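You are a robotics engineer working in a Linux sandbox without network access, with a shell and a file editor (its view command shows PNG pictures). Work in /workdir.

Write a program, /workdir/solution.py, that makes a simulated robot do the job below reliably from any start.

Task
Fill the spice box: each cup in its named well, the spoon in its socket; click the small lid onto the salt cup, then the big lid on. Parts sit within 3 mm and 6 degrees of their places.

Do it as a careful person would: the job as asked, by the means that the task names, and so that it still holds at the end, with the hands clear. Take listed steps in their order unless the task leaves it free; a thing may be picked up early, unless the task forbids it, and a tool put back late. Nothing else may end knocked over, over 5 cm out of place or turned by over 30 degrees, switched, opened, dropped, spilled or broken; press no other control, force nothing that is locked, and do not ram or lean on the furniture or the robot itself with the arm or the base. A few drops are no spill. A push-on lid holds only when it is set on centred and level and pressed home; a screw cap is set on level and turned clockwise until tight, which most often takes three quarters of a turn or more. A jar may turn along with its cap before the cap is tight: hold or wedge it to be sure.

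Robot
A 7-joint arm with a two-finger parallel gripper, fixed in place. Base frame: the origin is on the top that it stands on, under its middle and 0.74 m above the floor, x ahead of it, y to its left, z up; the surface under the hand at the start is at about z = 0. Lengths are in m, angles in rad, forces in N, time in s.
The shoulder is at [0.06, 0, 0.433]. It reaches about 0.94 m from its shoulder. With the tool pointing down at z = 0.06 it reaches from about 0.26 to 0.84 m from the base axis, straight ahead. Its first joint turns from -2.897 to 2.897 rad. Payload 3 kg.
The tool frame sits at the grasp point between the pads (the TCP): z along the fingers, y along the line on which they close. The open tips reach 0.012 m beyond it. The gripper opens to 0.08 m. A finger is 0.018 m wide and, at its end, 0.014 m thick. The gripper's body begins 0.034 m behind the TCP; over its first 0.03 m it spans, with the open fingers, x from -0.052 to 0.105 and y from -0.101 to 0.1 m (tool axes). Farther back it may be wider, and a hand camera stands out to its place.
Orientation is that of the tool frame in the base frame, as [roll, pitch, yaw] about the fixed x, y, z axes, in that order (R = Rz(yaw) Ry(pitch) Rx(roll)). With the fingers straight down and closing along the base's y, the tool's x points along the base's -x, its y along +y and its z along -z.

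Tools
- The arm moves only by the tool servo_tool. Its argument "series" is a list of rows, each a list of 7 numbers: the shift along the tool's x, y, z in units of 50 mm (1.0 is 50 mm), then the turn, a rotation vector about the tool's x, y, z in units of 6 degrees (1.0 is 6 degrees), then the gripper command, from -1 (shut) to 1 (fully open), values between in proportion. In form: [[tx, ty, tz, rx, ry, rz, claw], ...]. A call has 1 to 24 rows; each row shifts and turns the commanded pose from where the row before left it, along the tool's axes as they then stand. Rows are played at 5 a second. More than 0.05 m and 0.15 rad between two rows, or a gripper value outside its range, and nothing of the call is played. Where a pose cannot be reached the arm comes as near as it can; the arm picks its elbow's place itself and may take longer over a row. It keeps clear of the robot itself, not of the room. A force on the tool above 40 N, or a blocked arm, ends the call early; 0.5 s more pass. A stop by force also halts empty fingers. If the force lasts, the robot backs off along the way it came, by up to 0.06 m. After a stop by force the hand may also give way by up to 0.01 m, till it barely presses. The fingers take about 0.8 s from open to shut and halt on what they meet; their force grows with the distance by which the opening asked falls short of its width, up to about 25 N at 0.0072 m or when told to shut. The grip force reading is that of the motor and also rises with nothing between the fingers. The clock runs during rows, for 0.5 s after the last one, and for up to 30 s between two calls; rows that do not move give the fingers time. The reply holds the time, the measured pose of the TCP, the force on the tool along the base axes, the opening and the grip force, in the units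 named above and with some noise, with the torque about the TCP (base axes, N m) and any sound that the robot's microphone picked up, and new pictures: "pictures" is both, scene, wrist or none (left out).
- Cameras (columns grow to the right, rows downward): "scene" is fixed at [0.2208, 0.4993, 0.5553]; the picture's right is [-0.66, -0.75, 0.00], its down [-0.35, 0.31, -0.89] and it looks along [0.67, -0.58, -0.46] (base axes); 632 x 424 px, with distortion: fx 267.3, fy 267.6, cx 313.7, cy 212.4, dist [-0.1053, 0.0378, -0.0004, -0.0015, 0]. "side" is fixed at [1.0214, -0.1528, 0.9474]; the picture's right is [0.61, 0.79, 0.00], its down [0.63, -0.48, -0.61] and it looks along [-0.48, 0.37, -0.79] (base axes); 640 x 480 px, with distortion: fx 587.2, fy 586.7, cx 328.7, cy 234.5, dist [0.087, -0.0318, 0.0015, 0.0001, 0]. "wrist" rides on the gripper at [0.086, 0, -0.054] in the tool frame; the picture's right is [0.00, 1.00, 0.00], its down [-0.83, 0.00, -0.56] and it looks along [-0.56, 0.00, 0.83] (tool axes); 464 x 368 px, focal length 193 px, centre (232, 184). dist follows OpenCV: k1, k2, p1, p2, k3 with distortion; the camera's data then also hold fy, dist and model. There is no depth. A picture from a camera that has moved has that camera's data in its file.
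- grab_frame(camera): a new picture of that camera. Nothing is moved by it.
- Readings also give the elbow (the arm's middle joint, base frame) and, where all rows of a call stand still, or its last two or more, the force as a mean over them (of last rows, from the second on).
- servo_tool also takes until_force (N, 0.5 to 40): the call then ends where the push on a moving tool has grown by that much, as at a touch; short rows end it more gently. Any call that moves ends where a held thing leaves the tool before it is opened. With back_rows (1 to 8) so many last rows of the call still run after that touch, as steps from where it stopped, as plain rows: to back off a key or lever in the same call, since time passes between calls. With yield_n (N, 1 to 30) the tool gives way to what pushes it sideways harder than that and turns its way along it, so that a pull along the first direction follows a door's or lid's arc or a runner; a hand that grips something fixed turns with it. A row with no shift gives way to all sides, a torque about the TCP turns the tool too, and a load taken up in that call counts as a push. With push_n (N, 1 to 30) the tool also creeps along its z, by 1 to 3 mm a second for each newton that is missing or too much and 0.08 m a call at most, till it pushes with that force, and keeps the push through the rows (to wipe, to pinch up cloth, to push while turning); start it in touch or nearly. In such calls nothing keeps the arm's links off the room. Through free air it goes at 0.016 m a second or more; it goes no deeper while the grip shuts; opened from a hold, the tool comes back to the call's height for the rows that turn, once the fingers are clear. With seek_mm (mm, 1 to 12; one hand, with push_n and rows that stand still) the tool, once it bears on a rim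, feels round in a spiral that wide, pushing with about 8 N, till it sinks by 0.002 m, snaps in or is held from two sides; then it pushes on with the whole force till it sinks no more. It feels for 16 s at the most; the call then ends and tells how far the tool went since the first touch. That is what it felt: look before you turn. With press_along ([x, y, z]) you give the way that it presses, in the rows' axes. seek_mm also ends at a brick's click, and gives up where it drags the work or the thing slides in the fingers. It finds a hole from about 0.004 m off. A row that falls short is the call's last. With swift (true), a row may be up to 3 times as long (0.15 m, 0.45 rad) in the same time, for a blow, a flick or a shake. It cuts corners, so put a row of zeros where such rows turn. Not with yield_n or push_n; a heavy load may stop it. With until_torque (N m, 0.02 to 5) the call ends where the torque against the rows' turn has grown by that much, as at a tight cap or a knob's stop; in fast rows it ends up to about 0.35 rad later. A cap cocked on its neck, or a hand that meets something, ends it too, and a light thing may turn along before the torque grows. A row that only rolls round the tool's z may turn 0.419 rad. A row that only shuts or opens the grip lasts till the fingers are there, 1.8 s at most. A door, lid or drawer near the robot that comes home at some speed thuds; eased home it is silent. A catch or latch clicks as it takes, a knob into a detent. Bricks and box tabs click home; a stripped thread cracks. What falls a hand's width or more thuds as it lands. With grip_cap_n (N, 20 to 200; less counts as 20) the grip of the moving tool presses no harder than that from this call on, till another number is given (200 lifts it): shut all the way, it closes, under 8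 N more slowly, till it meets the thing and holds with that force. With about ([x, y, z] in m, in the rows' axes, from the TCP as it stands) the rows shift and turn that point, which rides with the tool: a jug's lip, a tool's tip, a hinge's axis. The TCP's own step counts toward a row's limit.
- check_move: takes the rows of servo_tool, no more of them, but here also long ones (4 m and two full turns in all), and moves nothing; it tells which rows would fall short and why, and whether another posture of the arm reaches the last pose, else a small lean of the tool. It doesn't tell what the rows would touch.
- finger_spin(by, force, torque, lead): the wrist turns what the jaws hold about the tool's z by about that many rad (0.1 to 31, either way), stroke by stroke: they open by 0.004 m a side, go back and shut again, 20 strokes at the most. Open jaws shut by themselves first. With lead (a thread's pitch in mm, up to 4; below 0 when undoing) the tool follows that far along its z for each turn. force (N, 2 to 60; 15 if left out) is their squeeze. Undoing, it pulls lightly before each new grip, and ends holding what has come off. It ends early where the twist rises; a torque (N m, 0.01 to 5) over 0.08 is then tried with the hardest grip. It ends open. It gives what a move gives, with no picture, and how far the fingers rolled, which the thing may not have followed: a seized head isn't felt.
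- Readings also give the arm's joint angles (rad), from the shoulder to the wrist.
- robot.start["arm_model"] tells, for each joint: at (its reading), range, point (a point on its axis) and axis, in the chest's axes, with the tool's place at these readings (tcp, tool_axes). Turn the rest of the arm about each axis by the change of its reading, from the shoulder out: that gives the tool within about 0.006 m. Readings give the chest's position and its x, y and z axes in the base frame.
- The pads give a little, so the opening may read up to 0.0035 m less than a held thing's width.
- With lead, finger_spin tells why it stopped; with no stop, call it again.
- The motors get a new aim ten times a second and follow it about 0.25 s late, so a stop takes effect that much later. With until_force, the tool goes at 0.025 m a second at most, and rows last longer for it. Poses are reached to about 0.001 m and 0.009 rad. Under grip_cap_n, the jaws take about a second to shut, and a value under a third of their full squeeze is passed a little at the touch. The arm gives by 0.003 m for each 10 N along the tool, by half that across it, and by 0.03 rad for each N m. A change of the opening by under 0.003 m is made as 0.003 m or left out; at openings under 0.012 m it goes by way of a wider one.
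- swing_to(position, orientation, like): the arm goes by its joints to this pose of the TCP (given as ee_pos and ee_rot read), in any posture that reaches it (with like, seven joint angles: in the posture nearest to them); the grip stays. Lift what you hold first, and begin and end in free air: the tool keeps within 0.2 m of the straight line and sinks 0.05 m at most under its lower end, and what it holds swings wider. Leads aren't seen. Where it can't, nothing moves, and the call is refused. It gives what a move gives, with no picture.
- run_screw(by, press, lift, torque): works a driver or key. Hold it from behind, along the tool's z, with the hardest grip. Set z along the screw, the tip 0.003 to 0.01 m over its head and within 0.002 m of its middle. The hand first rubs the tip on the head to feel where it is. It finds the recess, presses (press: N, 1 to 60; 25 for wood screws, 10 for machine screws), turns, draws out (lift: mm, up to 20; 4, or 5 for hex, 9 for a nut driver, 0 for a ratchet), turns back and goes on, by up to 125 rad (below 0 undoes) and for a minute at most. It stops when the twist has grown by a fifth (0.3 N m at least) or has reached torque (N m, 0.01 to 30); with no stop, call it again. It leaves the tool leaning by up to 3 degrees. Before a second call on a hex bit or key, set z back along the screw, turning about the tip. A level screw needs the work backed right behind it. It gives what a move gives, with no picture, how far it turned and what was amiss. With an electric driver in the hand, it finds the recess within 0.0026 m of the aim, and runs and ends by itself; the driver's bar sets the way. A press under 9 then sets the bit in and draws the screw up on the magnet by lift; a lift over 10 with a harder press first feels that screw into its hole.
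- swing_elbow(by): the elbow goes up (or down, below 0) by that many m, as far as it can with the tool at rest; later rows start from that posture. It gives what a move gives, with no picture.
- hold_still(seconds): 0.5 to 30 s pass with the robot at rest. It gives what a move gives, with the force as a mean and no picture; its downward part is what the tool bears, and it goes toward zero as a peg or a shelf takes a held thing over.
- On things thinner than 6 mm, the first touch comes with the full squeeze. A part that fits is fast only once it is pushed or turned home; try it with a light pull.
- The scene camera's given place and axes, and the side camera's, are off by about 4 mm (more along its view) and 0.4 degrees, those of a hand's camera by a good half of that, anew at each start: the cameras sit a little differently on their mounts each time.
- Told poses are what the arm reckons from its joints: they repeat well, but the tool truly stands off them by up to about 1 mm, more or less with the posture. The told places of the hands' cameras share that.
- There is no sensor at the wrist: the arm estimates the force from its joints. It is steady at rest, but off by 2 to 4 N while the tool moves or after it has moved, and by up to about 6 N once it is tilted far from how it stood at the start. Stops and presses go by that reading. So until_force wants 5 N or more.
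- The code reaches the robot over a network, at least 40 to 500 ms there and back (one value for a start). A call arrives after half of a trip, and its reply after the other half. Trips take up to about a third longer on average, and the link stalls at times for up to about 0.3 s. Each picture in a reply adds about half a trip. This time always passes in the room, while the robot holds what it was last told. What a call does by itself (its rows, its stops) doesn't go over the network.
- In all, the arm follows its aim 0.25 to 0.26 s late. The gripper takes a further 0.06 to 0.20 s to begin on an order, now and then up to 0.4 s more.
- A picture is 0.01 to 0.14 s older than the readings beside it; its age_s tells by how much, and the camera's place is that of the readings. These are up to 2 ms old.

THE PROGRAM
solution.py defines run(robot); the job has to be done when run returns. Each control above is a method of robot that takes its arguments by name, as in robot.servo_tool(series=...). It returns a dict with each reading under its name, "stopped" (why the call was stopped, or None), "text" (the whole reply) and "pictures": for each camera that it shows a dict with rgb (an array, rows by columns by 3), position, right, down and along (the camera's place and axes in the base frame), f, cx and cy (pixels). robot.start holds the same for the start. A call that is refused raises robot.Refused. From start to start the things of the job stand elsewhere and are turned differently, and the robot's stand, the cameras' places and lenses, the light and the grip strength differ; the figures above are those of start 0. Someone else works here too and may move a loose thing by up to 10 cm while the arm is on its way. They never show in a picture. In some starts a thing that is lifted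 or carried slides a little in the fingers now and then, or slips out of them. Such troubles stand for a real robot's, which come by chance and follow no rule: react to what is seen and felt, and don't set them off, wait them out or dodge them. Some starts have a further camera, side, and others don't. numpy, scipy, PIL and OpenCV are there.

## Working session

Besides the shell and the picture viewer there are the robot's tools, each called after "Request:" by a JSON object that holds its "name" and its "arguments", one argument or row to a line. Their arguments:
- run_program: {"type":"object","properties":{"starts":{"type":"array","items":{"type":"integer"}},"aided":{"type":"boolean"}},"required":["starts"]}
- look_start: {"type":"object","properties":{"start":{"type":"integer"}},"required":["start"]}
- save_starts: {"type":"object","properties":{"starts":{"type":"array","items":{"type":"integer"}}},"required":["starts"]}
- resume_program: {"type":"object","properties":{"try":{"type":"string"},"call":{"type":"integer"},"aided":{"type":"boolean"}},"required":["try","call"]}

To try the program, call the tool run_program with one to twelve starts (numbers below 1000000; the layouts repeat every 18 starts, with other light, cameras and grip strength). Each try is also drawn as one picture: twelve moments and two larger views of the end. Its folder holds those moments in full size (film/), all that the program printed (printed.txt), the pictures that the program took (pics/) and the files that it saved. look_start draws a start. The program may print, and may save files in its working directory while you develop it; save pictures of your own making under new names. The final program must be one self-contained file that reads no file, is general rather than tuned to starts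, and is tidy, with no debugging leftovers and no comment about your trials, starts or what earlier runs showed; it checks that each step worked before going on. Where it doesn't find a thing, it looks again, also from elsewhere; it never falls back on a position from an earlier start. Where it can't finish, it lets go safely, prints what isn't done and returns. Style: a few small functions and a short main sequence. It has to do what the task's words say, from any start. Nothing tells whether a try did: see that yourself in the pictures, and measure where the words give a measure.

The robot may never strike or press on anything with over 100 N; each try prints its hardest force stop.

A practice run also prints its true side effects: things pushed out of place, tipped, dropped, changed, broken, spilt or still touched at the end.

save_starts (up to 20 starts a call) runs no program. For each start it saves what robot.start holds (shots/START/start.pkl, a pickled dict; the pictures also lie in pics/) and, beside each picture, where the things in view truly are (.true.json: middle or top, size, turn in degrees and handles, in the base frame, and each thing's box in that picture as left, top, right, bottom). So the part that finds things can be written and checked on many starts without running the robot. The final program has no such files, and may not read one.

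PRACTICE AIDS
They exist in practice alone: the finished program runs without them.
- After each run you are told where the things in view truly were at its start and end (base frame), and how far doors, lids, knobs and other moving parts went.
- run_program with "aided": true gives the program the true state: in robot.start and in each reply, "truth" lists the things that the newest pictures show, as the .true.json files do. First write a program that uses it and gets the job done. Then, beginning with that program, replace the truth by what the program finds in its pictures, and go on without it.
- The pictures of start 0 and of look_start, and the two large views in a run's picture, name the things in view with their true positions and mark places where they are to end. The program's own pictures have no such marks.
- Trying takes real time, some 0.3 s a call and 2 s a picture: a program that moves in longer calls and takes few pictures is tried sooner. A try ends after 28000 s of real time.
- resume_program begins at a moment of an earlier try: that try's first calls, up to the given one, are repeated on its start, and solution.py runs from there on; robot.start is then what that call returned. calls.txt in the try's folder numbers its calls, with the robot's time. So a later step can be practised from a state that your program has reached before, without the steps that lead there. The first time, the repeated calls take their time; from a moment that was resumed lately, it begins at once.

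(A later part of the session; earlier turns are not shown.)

```bash
cd /workdir; wc -l dev/sol.py; sed -n 1,330p dev/sol.py
```

```text
1068 dev/sol.py
"""Fill the spice box: the cups, the spoon, the small lid, then the big lid.

The fixed cameras tell roughly where things are.  The hand camera is calibrated on the
box and then measures each part and its place just before they are handled.

A pose is (x, y, z, heading, tilt).  The hand camera looks along the heading, the fingers
close across it, and a positive tilt swings the fingertips towards it.
"""

from collections import namedtuple
from contextlib import suppress
from itertools import product

import cv2
import numpy as np
from scipy.ndimage import gaussian_filter1d, maximum_filter
from scipy.optimize import least_squares, linear_sum_assignment
from scipy.signal import fftconvolve
from scipy.spatial.transform import Rotation

DEG = np.pi / 180
UP = np.array([0.0, 0.0, 1.0, 0.0, 0.0])
UPRIGHT = UP[:3]
HEADINGS = np.arange(0, 360, 5) * DEG

# The robot.
SHOULDER = np.array([0.06, 0.0, 0.433])
STAND_MIDDLE, STAND_HALF, STAND_TOP = np.array([-0.0235, 0.0475]), np.array([0.1735, 0.1725]), 0.10
CAMERA, SIGHT = np.array([0.086, 0.0, -0.054]), np.array([-0.33, 0.0, 0.944])
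ROWS_ABOVE_FINGERS = 235
CARRY_Z, EASY_REACH = 0.125, 0.835

# Each thing is known by one ring, with its radius and its height z at the start.  A part is
# gripped at grip_z, reads as width between the fingers and sits higher by rise in its place.
Kind = namedtuple("Kind", "radius z top grip_z width opening release rise tilts knob", defaults=[None] * 7)
CUP = Kind(0.0262, 0.0475, 0.050, 0.045, 0.0535, 0.064, 0.059, 0.002, range(-70, 41, 5))
SPOON = Kind(0.012, 0.028, 0.061, 0.050, 0.0044, 0.030, 0.010, 0.002, range(-20, 11, 5))
SMALL_LID = Kind(0.0295, 0.014, 0.026, 0.028, 0.0146, 0.030, 0.030, 0.038, range(-15, 11, 5), (0.0069, 0.0, 0.012))
BIG_LID = Kind(0.106, 0.020, 0.030, 0.043, 0.031, 0.060, 0.050, 0.044, range(-45, 21, 5), (0.0151, 0.0065, 0.028))
BOX = Kind(0.1025, 0.0535, 0.054)
CUP_LENGTH, BAND = 0.041, (0.012, 0.0275)  # from the rim to the foot, and to the edges of the coloured band
WELL_ORBIT, LABEL_RADIUS, LABEL_Z = 0.0667, 0.0245, 0.0057
SOCKET_ORBIT, SOCKET_Z = 0.0857, 0.032
TRAY_FLOOR, TRAY_RIM = 0.004, 0.016

# Colours of the spices and their labels: log red/green, log green/blue, log brightness.
SPICES = {
    "salt": (0.03, 0.07, 4.95),
    "turmeric": (0.35, 0.98, 4.35),
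    "mustard": (0.09, 0.06, 3.70),
    "lentils": (0.55, 0.52, 4.40),
    "fennel": (-0.07, 0.48, 4.40),
    "chilli": (0.81, 0.13, 4.10),
    "cumin": (0.23, 0.31, 4.05),
}
COLOUR_SPREAD = np.array([0.08, 0.12, 0.35])
USUAL_BRIGHTNESS, USUAL_WHITE = 4.63, np.array([0.043, 0.013, -0.056])
KNOB_COLOUR = (0.03, 0.05, 3.6)
KINDS = {**dict.fromkeys(SPICES, CUP), "spoon": SPOON, "small lid": SMALL_LID, "big lid": BIG_LID, "box": BOX}


class Stuck(Exception):
    """The job cannot go on."""


class Lost(Exception):
    """The part has got away, somewhere near the point given."""


# ---------------------------------------------------------------- geometry


def at(point, z):
    return np.array([point[0], point[1], z])


def polar(radius, angle):
    x, y = radius * np.cos(angle), radius * np.sin(angle)
    return np.stack([x, y, np.zeros_like(x)], -1)


def level(distance, angle):
    """A level shift of a pose."""
    return np.append(polar(distance, angle), [0.0, 0.0])


def circle(centre, radius, count=72):
    return centre + polar(radius, np.arange(count) * 2 * np.pi / count)


def apart(a, b):
    return np.linalg.norm(a[..., :2] - b[..., :2], axis=-1)


def unit(vectors):
    return vectors / np.linalg.norm(vectors, axis=-1, keepdims=True)


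def bearing(point):
    return np.arctan2(point[..., 1], point[..., 0] - SHOULDER[0])


def unwind(heading, point):
    """The same heading, counted within the last joint's range at that point."""
    lowest = bearing(point) - 135 * DEG
    return lowest + (heading - lowest) % (2 * np.pi)


def rotation(pose):
    return Rotation.from_euler("yz", np.stack([np.pi - pose[..., 4], pose[..., 3]], -1))


def reach_margin(poses):
    """How far the wrist's centre stays inside the arm's reach at each pose."""
    along = rotation(poses).apply([0, 0, 1])
    flange = poses[:, :3] - 0.207 * along
    out = polar(1.0, bearing(flange))
    out -= along * (out * along).sum(1, keepdims=True)
    wrist = flange - 0.088 * out / np.linalg.norm(out, axis=1, keepdims=True) - SHOULDER
    span = np.linalg.norm(wrist, axis=1)
    return np.min([span - 0.21, 0.715 - span, np.hypot(*wrist[:, :2].T) - 0.145], 0)


def from_stand(points):
    """The level vector from the robot's stand to each point."""
    offset = points[..., :2] - STAND_MIDDLE
    return offset - np.clip(offset, -STAND_HALF, STAND_HALF)


def off_stand(point, berth):
    """The nearest point or pose that is that far from the stand."""
    away, moved = from_stand(point), np.array(point)
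    moved[:2] += away * max(berth / np.linalg.norm(away) - 1, 0)
    return moved


def within_reach(pose, berth=0.0):
    """The nearest pose on the same bearing that the arm reaches with ease, that far from the stand."""
    poses = np.tile(pose, (140, 1))
    poses[:, :3] = at(SHOULDER, pose[2]) + polar(np.linspace(0.2, 0.895, 140), bearing(pose))
    poses = np.vstack([pose, poses])
    lack = np.maximum(0.02 - reach_margin(poses), berth - np.linalg.norm(from_stand(poses), axis=1))
    return poses[np.argmin(apart(poses, pose) + 10 * np.maximum(lack, 0))]


def hand_points(opening):
    """Points on the fingers, the palm and the camera, in the tool's axes."""
    blocks = [
        ((-0.009, 0.009, 3), (opening / 2, opening / 2 + 0.014, 2), (-0.006, 0.012, 2)),
        ((-0.010, 0.010, 2), (opening / 2, opening / 2 + 0.026, 2), (-0.025, -0.025, 1)),
        ((-0.033, 0.033, 4), (0.008, 0.102, 6), (-0.070, -0.034, 2)),
        ((-0.052, -0.052, 1), (0.0, 0.030, 3), (-0.070, -0.034, 2)),
        ((0.068, 0.105, 3), (0.0, 0.020, 2), (-0.036, -0.036, 1)),
    ]
    half = np.vstack([np.stack(np.meshgrid(*[np.linspace(*side) for side in block]), -1).reshape(-1, 3) for block in blocks])
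    return np.vstack([half, half * [1, -1, 1]])


def clearance(poses, opening, obstacles):
    """The hand's least distance, at each pose, from the robot and from upright tubes."""
    points = poses[:, None, :3] + hand_points(opening) @ rotation(poses).as_matrix().transpose(0, 2, 1)
    room = np.maximum(np.linalg.norm(from_stand(points), axis=-1), points[..., 2] - STAND_TOP) - 0.005
    for centre, inner, outer, top in [(SHOULDER, -1, 0.10, 1.0), *obstacles]:
        off = apart(points, centre)
        room = np.minimum(room, np.max([off - outer, inner - off, points[..., 2] - top], 0))
    return room.min(1)


def rate_poses(point, headings, tilts, opening, obstacles, lift, liked=0.3):
    """The costs and poses of all these headings and tilts at point; a cost is infinite where the hand cannot go.

    The liked heading is counted from the point's bearing.
    """
    poses = np.array([[*point, heading, tilt] for heading, tilt in product(unwind(headings, point), tilts)])
    room = clearance(poses, opening, obstacles)
    reach = np.minimum(reach_margin(poses), reach_margin(poses + lift * UP))
    twist = poses[:, 3] - bearing(point)
    costs = 400 * np.maximum(0.008 - room, 0) + 200 * np.maximum(0.025 - reach, 0) + 0.3 * abs(twist - liked) + 3 * abs(poses[:, 4])
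    costs[(room < 0.0005) | (reach < 0) | (abs(twist - 45 * DEG) > 148 * DEG)] = np.inf
    return costs, poses


def best_pose(*question):
    costs, poses = rate_poses(*question)
    return costs.min(), poses[costs.argmin()]


# ---------------------------------------------------------------- pictures


def edge_field(colours):
    """At each pixel, how surely an edge runs there (size) and twice its normal's angle (phase)."""
    colours = cv2.GaussianBlur(colours, (5, 5), 0.8)
    slope = np.nan_to_num(np.gradient(colours, axis=1) + 1j * np.gradient(colours, axis=0))
    return (slope**2).sum(-1) / ((abs(slope) ** 2).sum(-1) + 0.003)


def look_up(image, pixels, outside):
    grid = pixels.reshape(len(pixels), -1, 2).astype(np.float32)
    return cv2.remap(image, grid, None, cv2.INTER_LINEAR, borderValue=(outside,) * 3).reshape(*pixels.shape[:-1], -1)


def hues(colours):
    """Log colours in the terms of SPICES."""
    return colours @ [[1, 0, 1 / 3], [-1, 1, 1 / 3], [0, -1, 1 / 3]]


class View:
    """A picture with its camera; mount is the camera's true shift and turn from its told place, tint its colour cast."""

    def __init__(self, picture, mount=(0.0,) * 6, rows=None, tint=0.0):
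        self.picture, self.mount = picture, np.array(mount)
        self.place = np.array(picture["position"])
        self.axes = np.column_stack([picture[key] for key in ("right", "down", "along")])
        self.image = np.log(picture["rgb"][:rows].astype(np.float32) + 6)
        self.image += USUAL_BRIGHTNESS - np.median(self.image.mean(-1)) - tint

    def project(self, points):
        axes = self.axes @ Rotation.from_rotvec(self.mount[3:]).as_matrix()
        local = np.tensordot(axes, points - (self.place + self.axes @ self.mount[:3]), (0, -1))
        x, y = np.clip(local[:2] / np.maximum(local[2], 1e-3), -3, 3)
        if "dist" in self.picture:
            k1, k2, p1, p2, k3 = self.picture["dist"]
            r2 = x**2 + y**2
            gain = 1 + r2 * (k1 + r2 * (k2 + r2 * k3)) + 2 * (p2 * x + p1 * y)
            x, y = gain * x + p2 * r2, gain * y + p1 * r2
        focal = self.picture["f"]
        return np.stack([focal * x + self.picture["cx"], self.picture.get("fy", focal) * y + self.picture["cy"]], -1)

    def colours(self, points):
        """The log colours seen at these points, NaN where the picture does not show them."""
        return look_up(self.image, self.project(points), np.nan)

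    def patch(self, centre, radii):
        """The hues on level circles about centre."""
        samples = hues(self.colours(np.vstack([circle(centre, r, 20) for r in radii])))
        samples = samples[~np.isnan(samples[:, 0])]
        return samples if len(samples) > 10 * len(radii) else np.full((1, 3), np.nan)

    def plan(self, centre, half, step):
        """A level grid about centre and the log colours seen on it."""
        ticks = np.arange(-int(half / step), int(half / step) + 1) * step
        grid = centre + np.stack([*np.meshgrid(ticks, ticks), np.zeros((len(ticks),) * 2)], -1)
        return grid, self.colours(grid)

    def rings(self, centre, radius, reach):
        """Level rings of this radius within reach of centre, as (score, middle), the best first."""
        step = max(radius / 30, reach / 220)
        grid, colours = self.plan(centre, reach + radius, step)
        span = np.arange(-int(radius / step) - 3, int(radius / step) + 4)
        spokes = span + 1j * span[:, None]
        band = np.exp(-0.5 * (abs(spokes) - radius / step) ** 2)
        band /= band.sum()
        score = fftconvolve(edge_field(colours), band * np.exp(-2j * np.angle(spokes)), "same").real
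        score /= np.maximum(fftconvolve(~np.isnan(colours[..., 0]), band, "same"), 0.7)
        peaks = (score == maximum_filter(score, 9)) & (score > 0.35) & (apart(grid, centre) < reach)
        return sorted(zip(score[peaks], grid[peaks]), key=lambda peak: -peak[0])

    def follows_edges(self, arcs, blur):
        """For each arc of points, how well it runs along the picture's edges."""
        field = edge_field(self.image)
        field = cv2.GaussianBlur(np.dstack([field.real, field.imag]), (0, 0), blur)
        pixels = self.project(arcs)
        du, dv = np.moveaxis(np.gradient(pixels, axis=-2), -1, 0)
        cosine, sine = np.moveaxis(look_up(field, pixels, 0.0), -1, 0)
        return ((cosine * (dv**2 - du**2) - sine * 2 * du * dv) / (du**2 + dv**2 + 1e-9)).mean(-1)

    def trace(self, points, bright, reach):
        """Across a loop of points, the strongest bright line or else step from dark to light.

        Returns the loop's outward normals, the pixels found and how far each can be trusted.
        """
        loop = self.project(points)
        normals = (np.roll(loop, -1, 0) - np.roll(loop, 1, 0))[:, ::-1] * [-1, 1]
        normals /= np.linalg.norm(normals, axis=1, keepdims=True) + 1e-9
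        steps = np.arange(-reach - 4, reach + 4.1, 0.25)
        profile = look_up(self.image, loop[:, None] + steps[:, None] * normals[:, None], np.nan)
        if bright:
            response = -25 * gaussian_filter1d(profile.mean(-1), 5, order=2, truncate=3.2)
        else:
            blue = np.exp(profile[..., 2])
            response = 4 * gaussian_filter1d(blue / blue.mean(1, keepdims=True), 4, order=1)
        response, steps = np.nan_to_num(response[:, 16:-16]), steps[16:-16]
        shift = steps[response.argmax(1)]
        weights = np.clip(response.max(1) / 0.08, 0, 1) * (abs(shift) < reach)
        return normals, loop + shift[:, None] * normals, weights


def fit(outline, guess, spread, reaches=(5, 3, 2)):
    """Fit outline(values), a list of (view, loop of points, bright), to the pictures.

    Returns the values and the share of the outline in view that the pictures bear out.
    """
    guess, spread = np.array(guess, float), np.array(spread)
    change = np.zeros(len(guess))
    for reach in reaches:
        traces = [view.trace(points, bright, reach) for view, points, bright in outline(guess + change * spread)]
        normals, found, weights = (np.concatenate(part) for part in zip(*traces))

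        def misses(change):
            loops = np.vstack([view.project(points) for view, points, _ in outline(guess + change * spread)])
            return ((loops - found) * normals).sum(1)

        def residuals(change):
            miss = misses(change) / (0.25 * reach)
            return np.append(weights * miss / (1 + miss**2) ** 0.4, change)

        change = least_squares(residuals, change).x
    values = guess + change * spread
    in_view = np.concatenate([~np.isnan(view.colours(points)[:, 0]) for view, points, _ in outline(values)])
    return values, np.mean(weights * (abs(misses(change)) < 1)) / max(in_view.mean(), 0.25)


def part_outline(view, kind, centre, axis):
    """A cup's bright rim, or the silhouette of a lid's dark knob."""
    side = unit(np.cross([0, 1, 0], axis))
    frame = np.array([side, np.cross(unit(axis), side), unit(axis)])
    if kind is CUP:
        return view, centre + circle(0.0, kind.radius) @ frame, True
    radius, foot, top = kind.knob
    points = circle(0.0, radius, 48) @ frame
    return view, centre + points + np.outer(np.where(points @ (centre - view.place) > 0, top, foot), frame[2]), False


def fit_part(view, kind, guess, spread):
    return fit(lambda centre: [part_outline(view, kind, centre, UPRIGHT)], guess, spread)


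def fit_stray(views, kind, centre, axis):
    """The middle and axis of a part that leans a little at most, more exactly."""
```

```bash
cd /workdir; sed -n 331,700p dev/sol.py
```

```text
    spread = np.repeat([0.005, 0.15 if kind is CUP else 0.001], 3)
    values, _ = fit(lambda v: [part_outline(view, kind, v[:3], v[3:]) for view in views], [*centre, *axis], spread)
    return values[:3], unit(values[3:])


def spice_misfit(view, centre):
    """How unlike each spice the colour about centre is; shade may make it much darker."""
    misfit = (np.median(view.patch(centre, (0.005, 0.011, 0.016)), 0) - list(SPICES.values())) / COLOUR_SPREAD
    misfit[:, 2] = np.maximum(misfit[:, 2], -misfit[:, 2] / 3)
    return dict(zip(SPICES, np.fmin(np.linalg.norm(misfit, axis=1), 5.0)))


def has_knob(view, centre, face, height):
    """Whether a dark knob stands on the middle of a face with these radii."""
    knob = view.patch(centre + [0, 0, height], (0.002, 0.004))
    return np.median(view.patch(centre, face)[:, 2]) - np.median(knob[:, 2]) > 0.55


def has_brass(view, centre):
    return np.percentile(view.patch(at(centre, 0.048), (0.001, 0.003))[:, 1], 70) > 0.55


def is_pale(view, centre):
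    """Whether a cup's spice is pale beside its rim and the ground round it, in the shade as well."""
    spice, rim, ground = (view.patch(centre, radii)[:, 2] for radii in ((0.005, 0.011, 0.016), (0.0257, 0.0267), (0.034, 0.04)))
    return np.median(spice) > np.nanmean([np.percentile(rim, 75), np.median(ground), USUAL_BRIGHTNESS]) - 0.55


def shows_spices(view, centre):
    """Whether two or more of the strong colours show on the circle of wells about centre."""
    points = np.vstack([circle(at(centre, z), WELL_ORBIT + out, 60) for z in (LABEL_Z, 0.04) for out in (-0.012, 0.0, 0.012)])
    strong = [SPICES[name] for name in ("turmeric", "lentils", "fennel", "chilli")]
    misfits = (hues(view.colours(points))[:, None] - strong) / COLOUR_SPREAD
    return np.sum((np.hypot(misfits[..., 0], misfits[..., 1]) < 2).sum(0) > 1) > 1


def looks_like(view, name, centre, score):
    """Whether the ring at centre belongs to the named thing."""
    kind = KINDS[name]
    if kind is CUP:
        misfit = spice_misfit(view, centre)
        misfit["mustard" if is_pale(view, centre) else "salt"] = np.inf
        plain = not has_knob(view, centre, (0.014, 0.019), 0.0)
        return score > 0.5 and plain and misfit[name] == min(misfit.values()) < 4
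    face = kind.radius * np.array([0.55, 0.7, 0.85])
    samples = view.patch(centre, face)
    red, yellow, _ = np.median(samples, 0)
    if kind is SPOON:
        return 0.1 < red < 0.6 and -0.05 < yellow < 0.5 and has_brass(view, centre)
    grey = abs(red - 0.06) < 0.22 and abs(yellow - 0.1) < 0.25
    if kind is BOX:
        return grey and np.percentile(samples[:, 0] + samples[:, 1], 20) > -0.17 and shows_spices(view, centre)
    smooth = abs(np.diff(samples[:, 2], prepend=samples[0, 2])).mean() < 0.22
    return score > 0.5 and grey and smooth and has_knob(view, centre, face, 0.2 * kind.radius)


def stray_scores(view, name, guesses, blur):
    """How well the view bears out each guess at a part: the middle of its ring, then its axis."""
    kind, centres, axes = KINDS[name], guesses[:, None, :3], guesses[:, None, 3:]
    sight = unit(view.place - centres)
    facing, side = (sight * axes).sum(-1), unit(np.cross(axes, sight))
    frame = np.concatenate([np.cross(side, axes), side, axes], 1)

    def misfit(marks, colour):
        misfits = (hues(view.colours(centres + marks @ frame)) - colour) / COLOUR_SPREAD * [1, 1, 0.5]
        return np.sort(np.fmin(np.linalg.norm(misfits, axis=-1), 6))[:, :2].mean(1, keepdims=True)

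    arc = polar(1.0, np.linspace(-1.25, 1.25, 6))
    if kind is CUP:
        ring = kind.radius * arc
        arcs = [ring, -ring, ring - CUP_LENGTH * UPRIGHT, -ring - CUP_LENGTH * UPRIGHT, *(ring - depth * UPRIGHT for depth in BAND)]
        arcs += [np.linspace([0.003, y, -0.004], [0.003, y, -0.037], 6) for y in (-0.027, 0.027)]
        flank = np.clip(2.5 * np.sqrt(1 - facing**2) - 0.5, 0, 1)
        up, down = np.maximum(flank, facing > 0), np.maximum(flank, facing < 0)
        weights = np.hstack([up, facing > 0, down, facing < 0, flank, flank, flank, flank])
        band = misfit(ring[1:5] - np.mean(BAND) * UPRIGHT, SPICES[name])
        spice = np.where(facing > 0, misfit(-0.4 * ring[1:5] - 0.006 * UPRIGHT, SPICES[name]), 4)
        colour = band + (spice - band) * facing**2
    else:
        arcs, weights = [kind.radius * arc, -kind.radius * arc, kind.knob[2] * UPRIGHT - kind.knob[0] * arc], np.ones((1, 3))
        colour = misfit(np.outer([0.5, 0.9], kind.knob[2] * UPRIGHT), KNOB_COLOUR)
    edges = view.follows_edges(centres[:, None] + np.array(arcs) @ frame[:, None], blur)
    return (edges * weights).sum(1) / (weights.sum(1) + 0.5) * (1 - colour[:, 0] / 10)


def locate_stray(views, name, near, reach, taken, box):
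    """The score, middle and axis of a fallen part within reach of near, away from the taken points."""
    random, kind = np.random.default_rng(0), KINDS[name]
    half, most_lean, box_floor = (CUP_LENGTH / 2, np.pi, LABEL_Z) if kind is CUP else (kind.z / 2 - 0.002, 0.7, 0.038)

    def underside(axes):
        return kind.radius * np.hypot(axes[:, 0], axes[:, 1]) + half * abs(axes[:, 2])

    def rate(guesses, blur):
        middles, axes = guesses[:, :3], unit(guesses[:, 3:])
        floor = np.where(apart(middles, box) < BOX.radius - 0.8 * kind.radius, box_floor, -0.002)
        free = (np.linalg.norm(middles[:, None] - taken, axis=-1) > 0.04).all(1) & (middles[:, 2] > floor + underside(axes))
        free &= axes[:, 2] >= np.cos(most_lean)
        rings = np.hstack([middles + half * axes, axes])
        return free * np.mean([stray_scores(view, name, rings, blur * np.sqrt(kind.radius / CUP.radius)) for view in views], 0)

    best, count = [], 30000
    for share in np.arange(14) / 14:
        leans = (share + random.random(count) / 14) ** 1.2 * most_lean
        axes = polar(np.sin(leans), random.uniform(0, 2 * np.pi, count)) + np.outer(np.cos(leans), UPRIGHT)
        spots = near[:2] + random.uniform(-reach, reach, (count, 2))
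        guesses = np.column_stack([spots, underside(axes) + 0.06 * random.random(count) ** 3, axes])
        best.append(guesses[np.argsort(rate(guesses, 1.2 + 13 * reach))[-30:]])
    best = np.vstack(best)
    for size in 0.8 ** np.arange(10):
        guesses = best[:, None] + size * random.uniform(-1, 1, (len(best), 50, 6)) * np.repeat([0.006, 0.007 / kind.radius], 3)
        guesses[:, 0] = best
        scores = rate(guesses.reshape(-1, 6), 0.6 + size).reshape(-1, 50)
        best = guesses[np.arange(len(best)), scores.argmax(1)]
    scores, middles, axes = scores.max(1), best[:, :3], unit(best[:, 3:])
    fair = scores * (1 - np.where(axes[:, 2] > 0, 0.35, 0.15) * axes[:, 2] ** 2)  # any level ring looks a little like the part
    lead = fair.argmax()
    winner = np.argmax(scores * (apart(middles, middles[lead]) < 0.01) * (abs(axes @ axes[lead]) > 0.85))
    return fair.max(), middles[winner] + half * axes[winner], axes[winner]


def spoon_bowl(view, holder):
    """The middle and direction of the brass bowl over the holder, seen from above."""
    grid, colours = view.plan(at(holder, 0.048), 0.016, 0.0004)
    brass = grid[colours[..., 1] - colours[..., 2] > 0.55][:, :2]
    if len(brass) < 100:
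        raise Stuck("the spoon's bowl is not to be seen")
    x, y = np.linalg.eigh(np.cov(brass.T))[1][:, 1]
    return at(brass.mean(0), SPOON.z), np.arctan2(y, x)


# ---------------------------------------------------------------- the arm


class Arm:
    """Turns poses into servo rows and keeps track of the commanded pose."""

    def __init__(self, robot):
        self.robot, self.reply = robot, robot.start
        self.mount, self.tint = np.zeros(6), np.zeros(3)
        self.claw = 1.0
        self.load = None  # the kind of part in the fingers
        self.clicked = False
        self.take_measured()

    def measured(self):
        return np.array(self.reply["ee_pos"]), Rotation.from_euler("xyz", self.reply["ee_rot"])

    def take_measured(self):
        point, self.turn = self.measured()
        _, across, along = self.turn.as_matrix().T
        heading = unwind(np.arctan2(-across[0], across[1]), point)
        self.pose = np.array([*point, heading, np.arctan2(along @ polar(1.0, heading), -along[2])])

    def rows_to(self, pose, step):
        shift, spin = pose[:3] - self.pose[:3], (self.turn.inv() * rotation(pose)).as_rotvec()
        count = int(max(np.linalg.norm(shift) / step, np.linalg.norm(spin) / 0.14)) + 1
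        turns = self.turn * Rotation.from_rotvec(np.outer(np.arange(count), spin / count))
        self.pose, self.turn = pose, rotation(pose)
        return [[*row, *spin / count / (6 * DEG), self.claw] for row in turns.inv().apply(shift) / count / 0.05]

    def move(self, *poses, step=0.035, **options):
        """Go through the poses in straight lines; True unless the move was stopped."""
        start = self.pose[:3]
        rows = np.vstack([self.rows_to(pose, step) for pose in poses]).tolist()
        for first in range(0, len(rows), 24):
            self.reply = self.robot.servo_tool(series=rows[first : first + 24], **options)
            self.clicked |= "snap" in str(self.reply.get("heard"))
            if self.load and not self.holds(self.load):
                self.load = None
                self.take_measured()
                self.rise()
                self.grip(0.06)
                raise Lost(self.pose[:3])
            if self.reply["stopped"]:
                break
        else:
            return True
        if "row's line" in self.reply["stopped"]:
            line = self.pose[:3] - start
            self.pose = np.array([*start + line * (line @ (self.measured()[0] - start)) / (line @ line), *self.pose[3:]])
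        else:
            self.take_measured()
        return False

    def arrive(self, goal):
        """Rise, swing round the base at a height and radius that are free, and go to goal; True if the tool gets there."""
        berth = self.load.radius + 0.015 if self.load else 0.0
        start, end = (within_reach(pose + max(CARRY_Z - pose[2], 0) * UP) for pose in (self.pose, goal))
        ends = np.array([[apart(pose, SHOULDER), bearing(pose), *pose[2:]] for pose in (start, end)])
        count = int(max(np.linalg.norm(end[:3] - start[:3]) / 0.03, np.linalg.norm(end[3:] - start[3:]) / 0.12)) + 2
        arc = [np.array([*at(SHOULDER, z) + polar(r, angle), *rest]) for r, angle, z, *rest in np.linspace(*ends, count)]
        for way in (arc, [], []):
            self.move(*(within_reach(pose, berth) for pose in way), goal)
            point, turn = self.measured()
            if np.linalg.norm(point - goal[:3]) < 0.003 and (turn.inv() * rotation(goal)).magnitude() < 0.02:
                return True
            self.take_measured()
        return False

    def straighten(self):
        """Swing the elbow and the wrist of the empty arm back into line, high over the table."""
        ahead = bearing(self.pose)
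        pose = np.array([*at(SHOULDER, 0.25) + polar(0.45, ahead), ahead, 0.0])
        self.arrive(pose)
        with suppress(self.robot.Refused):
            like = [ahead, 0.2, 0.0, 2.3, 0.0, 0.6, 0.0]
            self.reply = self.robot.swing_to(position=pose[:3].tolist(), orientation=rotation(pose).as_euler("xyz").tolist(), like=like)
            self.take_measured()

    def twisted(self):
        _, _, elbow, _, wrist, _, _ = self.reply["joint angles"]
        return abs(elbow) > 1.2 or abs(wrist) > 1.6

    def travel(self, goal):
        """Go to goal through free air, if need be from a straightened posture."""
        if self.arrive(goal):
            return
        if not self.load:
            self.straighten()
        if self.load or not self.arrive(goal):
            raise Stuck("the arm does not get to its pose")

    def probe(self, goal, force):
        """Feel the way to goal; True if something was touched first."""
        return not self.move(goal, step=0.005, until_force=force)

    def rise(self):
        self.move(self.pose + max(0.09 - self.pose[2], 0.03) * UP, step=0.02)

    def grip(self, opening):
        self.load, self.claw = None, opening / 0.04 - 1
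        self.move(self.pose)

    def holds(self, kind):
        return abs(self.reply["finger_gap"] - kind.width) < 0.0025 and self.reply["grip_force"] > 8

    def look_at(self, point, heading, tilt, distance):
        """A hand picture of point from that far."""
        pose = np.array([*point, heading, tilt])
        pose[:3] -= rotation(pose).apply(CAMERA + distance * SIGHT)
        pose = within_reach(pose + max(CARRY_Z - pose[2], 0) * UP)
        pose[3] = np.clip(unwind(heading, point), bearing(pose) - 105 * DEG, bearing(pose) + 195 * DEG)
        self.travel(pose)
        return self.look()

    def look(self):
        self.move(self.pose, pictures="wrist")
        return View(self.reply["pictures"]["wrist"], self.mount, ROWS_ABOVE_FINGERS, self.tint)

    def fixed_views(self):
        names = [name for name in self.robot.start["pictures"] if name != "wrist"]
        return [View(self.robot.grab_frame(camera=name)["pictures"][name]) for name in names]


# ---------------------------------------------------------------- the job


class Job:
    def __init__(self, robot):
        self.arm = Arm(robot)
        self.bench = self.arm.pose[:3]  # a point over the work
        self.where = {}  # the middle of each thing's ring, as last seen
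        self.box_yaw = self.spoon_yaw = 0.0
        self.angles = {}  # of the wells and the socket, about the box's middle
        self.placed = []
        self.lost = {}  # for each part that has got away, about where
        self.vacant = []  # spots that parts were taken from, each with the part's kind
        self.rest = None  # the pose at which the held part can be put back
        self.misses = 0  # grips that have failed in a row

    # ------------------------------------------------------------ finding

    def spot(self, view, name, near, reach, ruled_out=()):
        """Note the thing's place if the view shows it within reach of near."""
        kind = KINDS[name]
        for score, centre in view.rings(at(near, self.where.get(name, [0, 0, kind.z])[2]), kind.radius, reach):
            in_box = kind is not BOX and apart(centre, self.where.get("box", SHOULDER)) < BOX.radius
            possible = 0.12 < apart(centre, SHOULDER) < 0.95 and all(apart(centre, place) > kind.radius for place in ruled_out)
            if possible and not in_box and looks_like(view, name, centre, score):
                self.where[name] = centre
                return True
        return False

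    def search(self, name, near, ruled_out=()):
        """Look for a thing from high up, from several places and with every camera."""
        for swing, turn in ((0, 0), (0, 170), (0.45, 80), (-0.45, 10), (-0.2, -80)):
            point = at(SHOULDER, 0.03) + polar(apart(near, SHOULDER), bearing(near) + swing)
            view = self.arm.look_at(point, bearing(point) + turn * DEG, 0.0, 0.24 if name == "spoon" else 0.3)
            if self.spot(view, name, point, 0.3, ruled_out):
                return
            if KINDS[name] is not SPOON and any(self.spot(v, name, self.bench, 0.65, ruled_out) for v in self.arm.fixed_views()):
                return
        raise Stuck(f"the {name} is nowhere to be seen")

    def find(self, name, heading, tilt):
        """A close view of the thing, following it if it has been moved."""
        distance, empty = {SPOON: 0.15, BOX: 0.22, BIG_LID: 0.24}.get(KINDS[name], 0.17), []
        for _ in range(6):
            last = self.where[name]
            view = self.arm.look_at(last, heading, tilt, distance)
            if not (self.spot(view, name, last, 0.02) or self.spot(view, name, last, 0.13)):
                self.search(name, last, empty[:-1])
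                empty.append(last)
                if apart(self.where[name], last) < 0.03:
                    heading, tilt = unwind(heading + 80 * DEG, last), 0.0
            elif apart(self.where[name], last) < 0.012:
                return view
        raise Stuck(f"the {name} cannot be made out")

    def locate(self, name, near):
        """The middle of the ring and the axis of a part that has got away near this point."""
        kind, finds = KINDS[name], []
        others = [at(centre, top - 0.022) for centre, _, radius, top in self.obstacles(name) if kind is CUP and 0.02 < radius < 0.04]
        for centre in (near, *circle(near, 0.16, 6)):
            for reach, distance in ((0.1, 0.26), (0.018, 0.16 + kind.radius)):
                views = [self.arm.look_at(at(centre, 0.04), bearing(centre) + turn * DEG, 0.0, distance) for turn in (-85, 0, 95, 180)]
                score, ring, axis = locate_stray(views, name, centre, reach, np.array([SHOULDER, *others]), self.where["box"])
                centre = ring - 0.02 * axis
            finds.append((score, *(fit_stray(views, kind, ring, axis) if axis[2] > 0.97 else (ring, axis))))
            if score > 0.31 + 0.01 * self.misses:
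                break
        score, ring, axis = max(finds, key=lambda find: find[0])
        if score < 0.24:
            raise Stuck(f"the {name} has fallen out of sight")
        return ring, axis

    def place_of(self, name, box=None):
        """The middle of the part's ring when it sits in its place."""
        x, y, yaw = (*self.where["box"][:2], self.box_yaw) if box is None else box
        kind = KINDS[name]
        orbit = 0.0 if name not in self.angles else SOCKET_ORBIT if kind is SPOON else WELL_ORBIT
        return np.array([x, y, kind.z + kind.rise]) + polar(orbit, yaw + self.angles.get(name, 0.0))

    def box_outline(self, view, box, label_radius=LABEL_RADIUS):
        """The box's rim, the rims of the cups in it and the coloured labels that still show."""
        loops = [(view, circle(at(box, BOX.z), BOX.radius, 120), True)]
        for name in SPICES:
            centre = self.place_of(name, box)
            if name in self.placed:
                loops.append((view, circle(centre, CUP.radius, 12), True))
            elif name != "salt":
                loops.append((view, circle(at(centre, LABEL_Z), label_radius, 30), False))
        return loops

    def well_misfits(self, view, z):
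        """For each spice, how unlike it the colour is at every 2 degrees round the box."""
        misfits = [spice_misfit(view, point) for point in circle(at(self.where["box"], z), WELL_ORBIT, 180)]
        return {name: np.array([misfit[name] for misfit in misfits]) for name in SPICES if name != "salt"}

    def read_labels(self, view):
        """Tell the wells apart by their labels, and find the dark socket between two of them."""
        misfits = self.well_misfits(view, LABEL_Z)
        table = np.array(list(misfits.values()))
        phase = gaussian_filter1d(table.min(0).reshape(6, 30).sum(0), 3, mode="wrap").argmin()
        self.box_yaw = phase * 2 * DEG
        self.angles = dict(zip(misfits, linear_sum_assignment(table[:, phase::30])[1] * 60 * DEG))

    def find_socket(self, views):
        def brightness(angle):
            point = at(self.where["box"], SOCKET_Z - 0.002) + polar(SOCKET_ORBIT, self.box_yaw + angle)
            return np.nanmean([np.median(view.patch(point, (0.002, 0.004))[:, 2]) for view in views])

        self.angles["spoon"] = min(np.arange(30, 360, 60) * DEG, key=brightness)

    def balance_white(self, views):
        """Take the hand camera's colour cast from the salt's white label."""
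        label = circle(at(self.where["box"], LABEL_Z), 0.018)
        white = np.nanmedian([view.colours(label) for view in views], (0, 1))
        self.arm.tint = white - white.mean() - USUAL_WHITE
```

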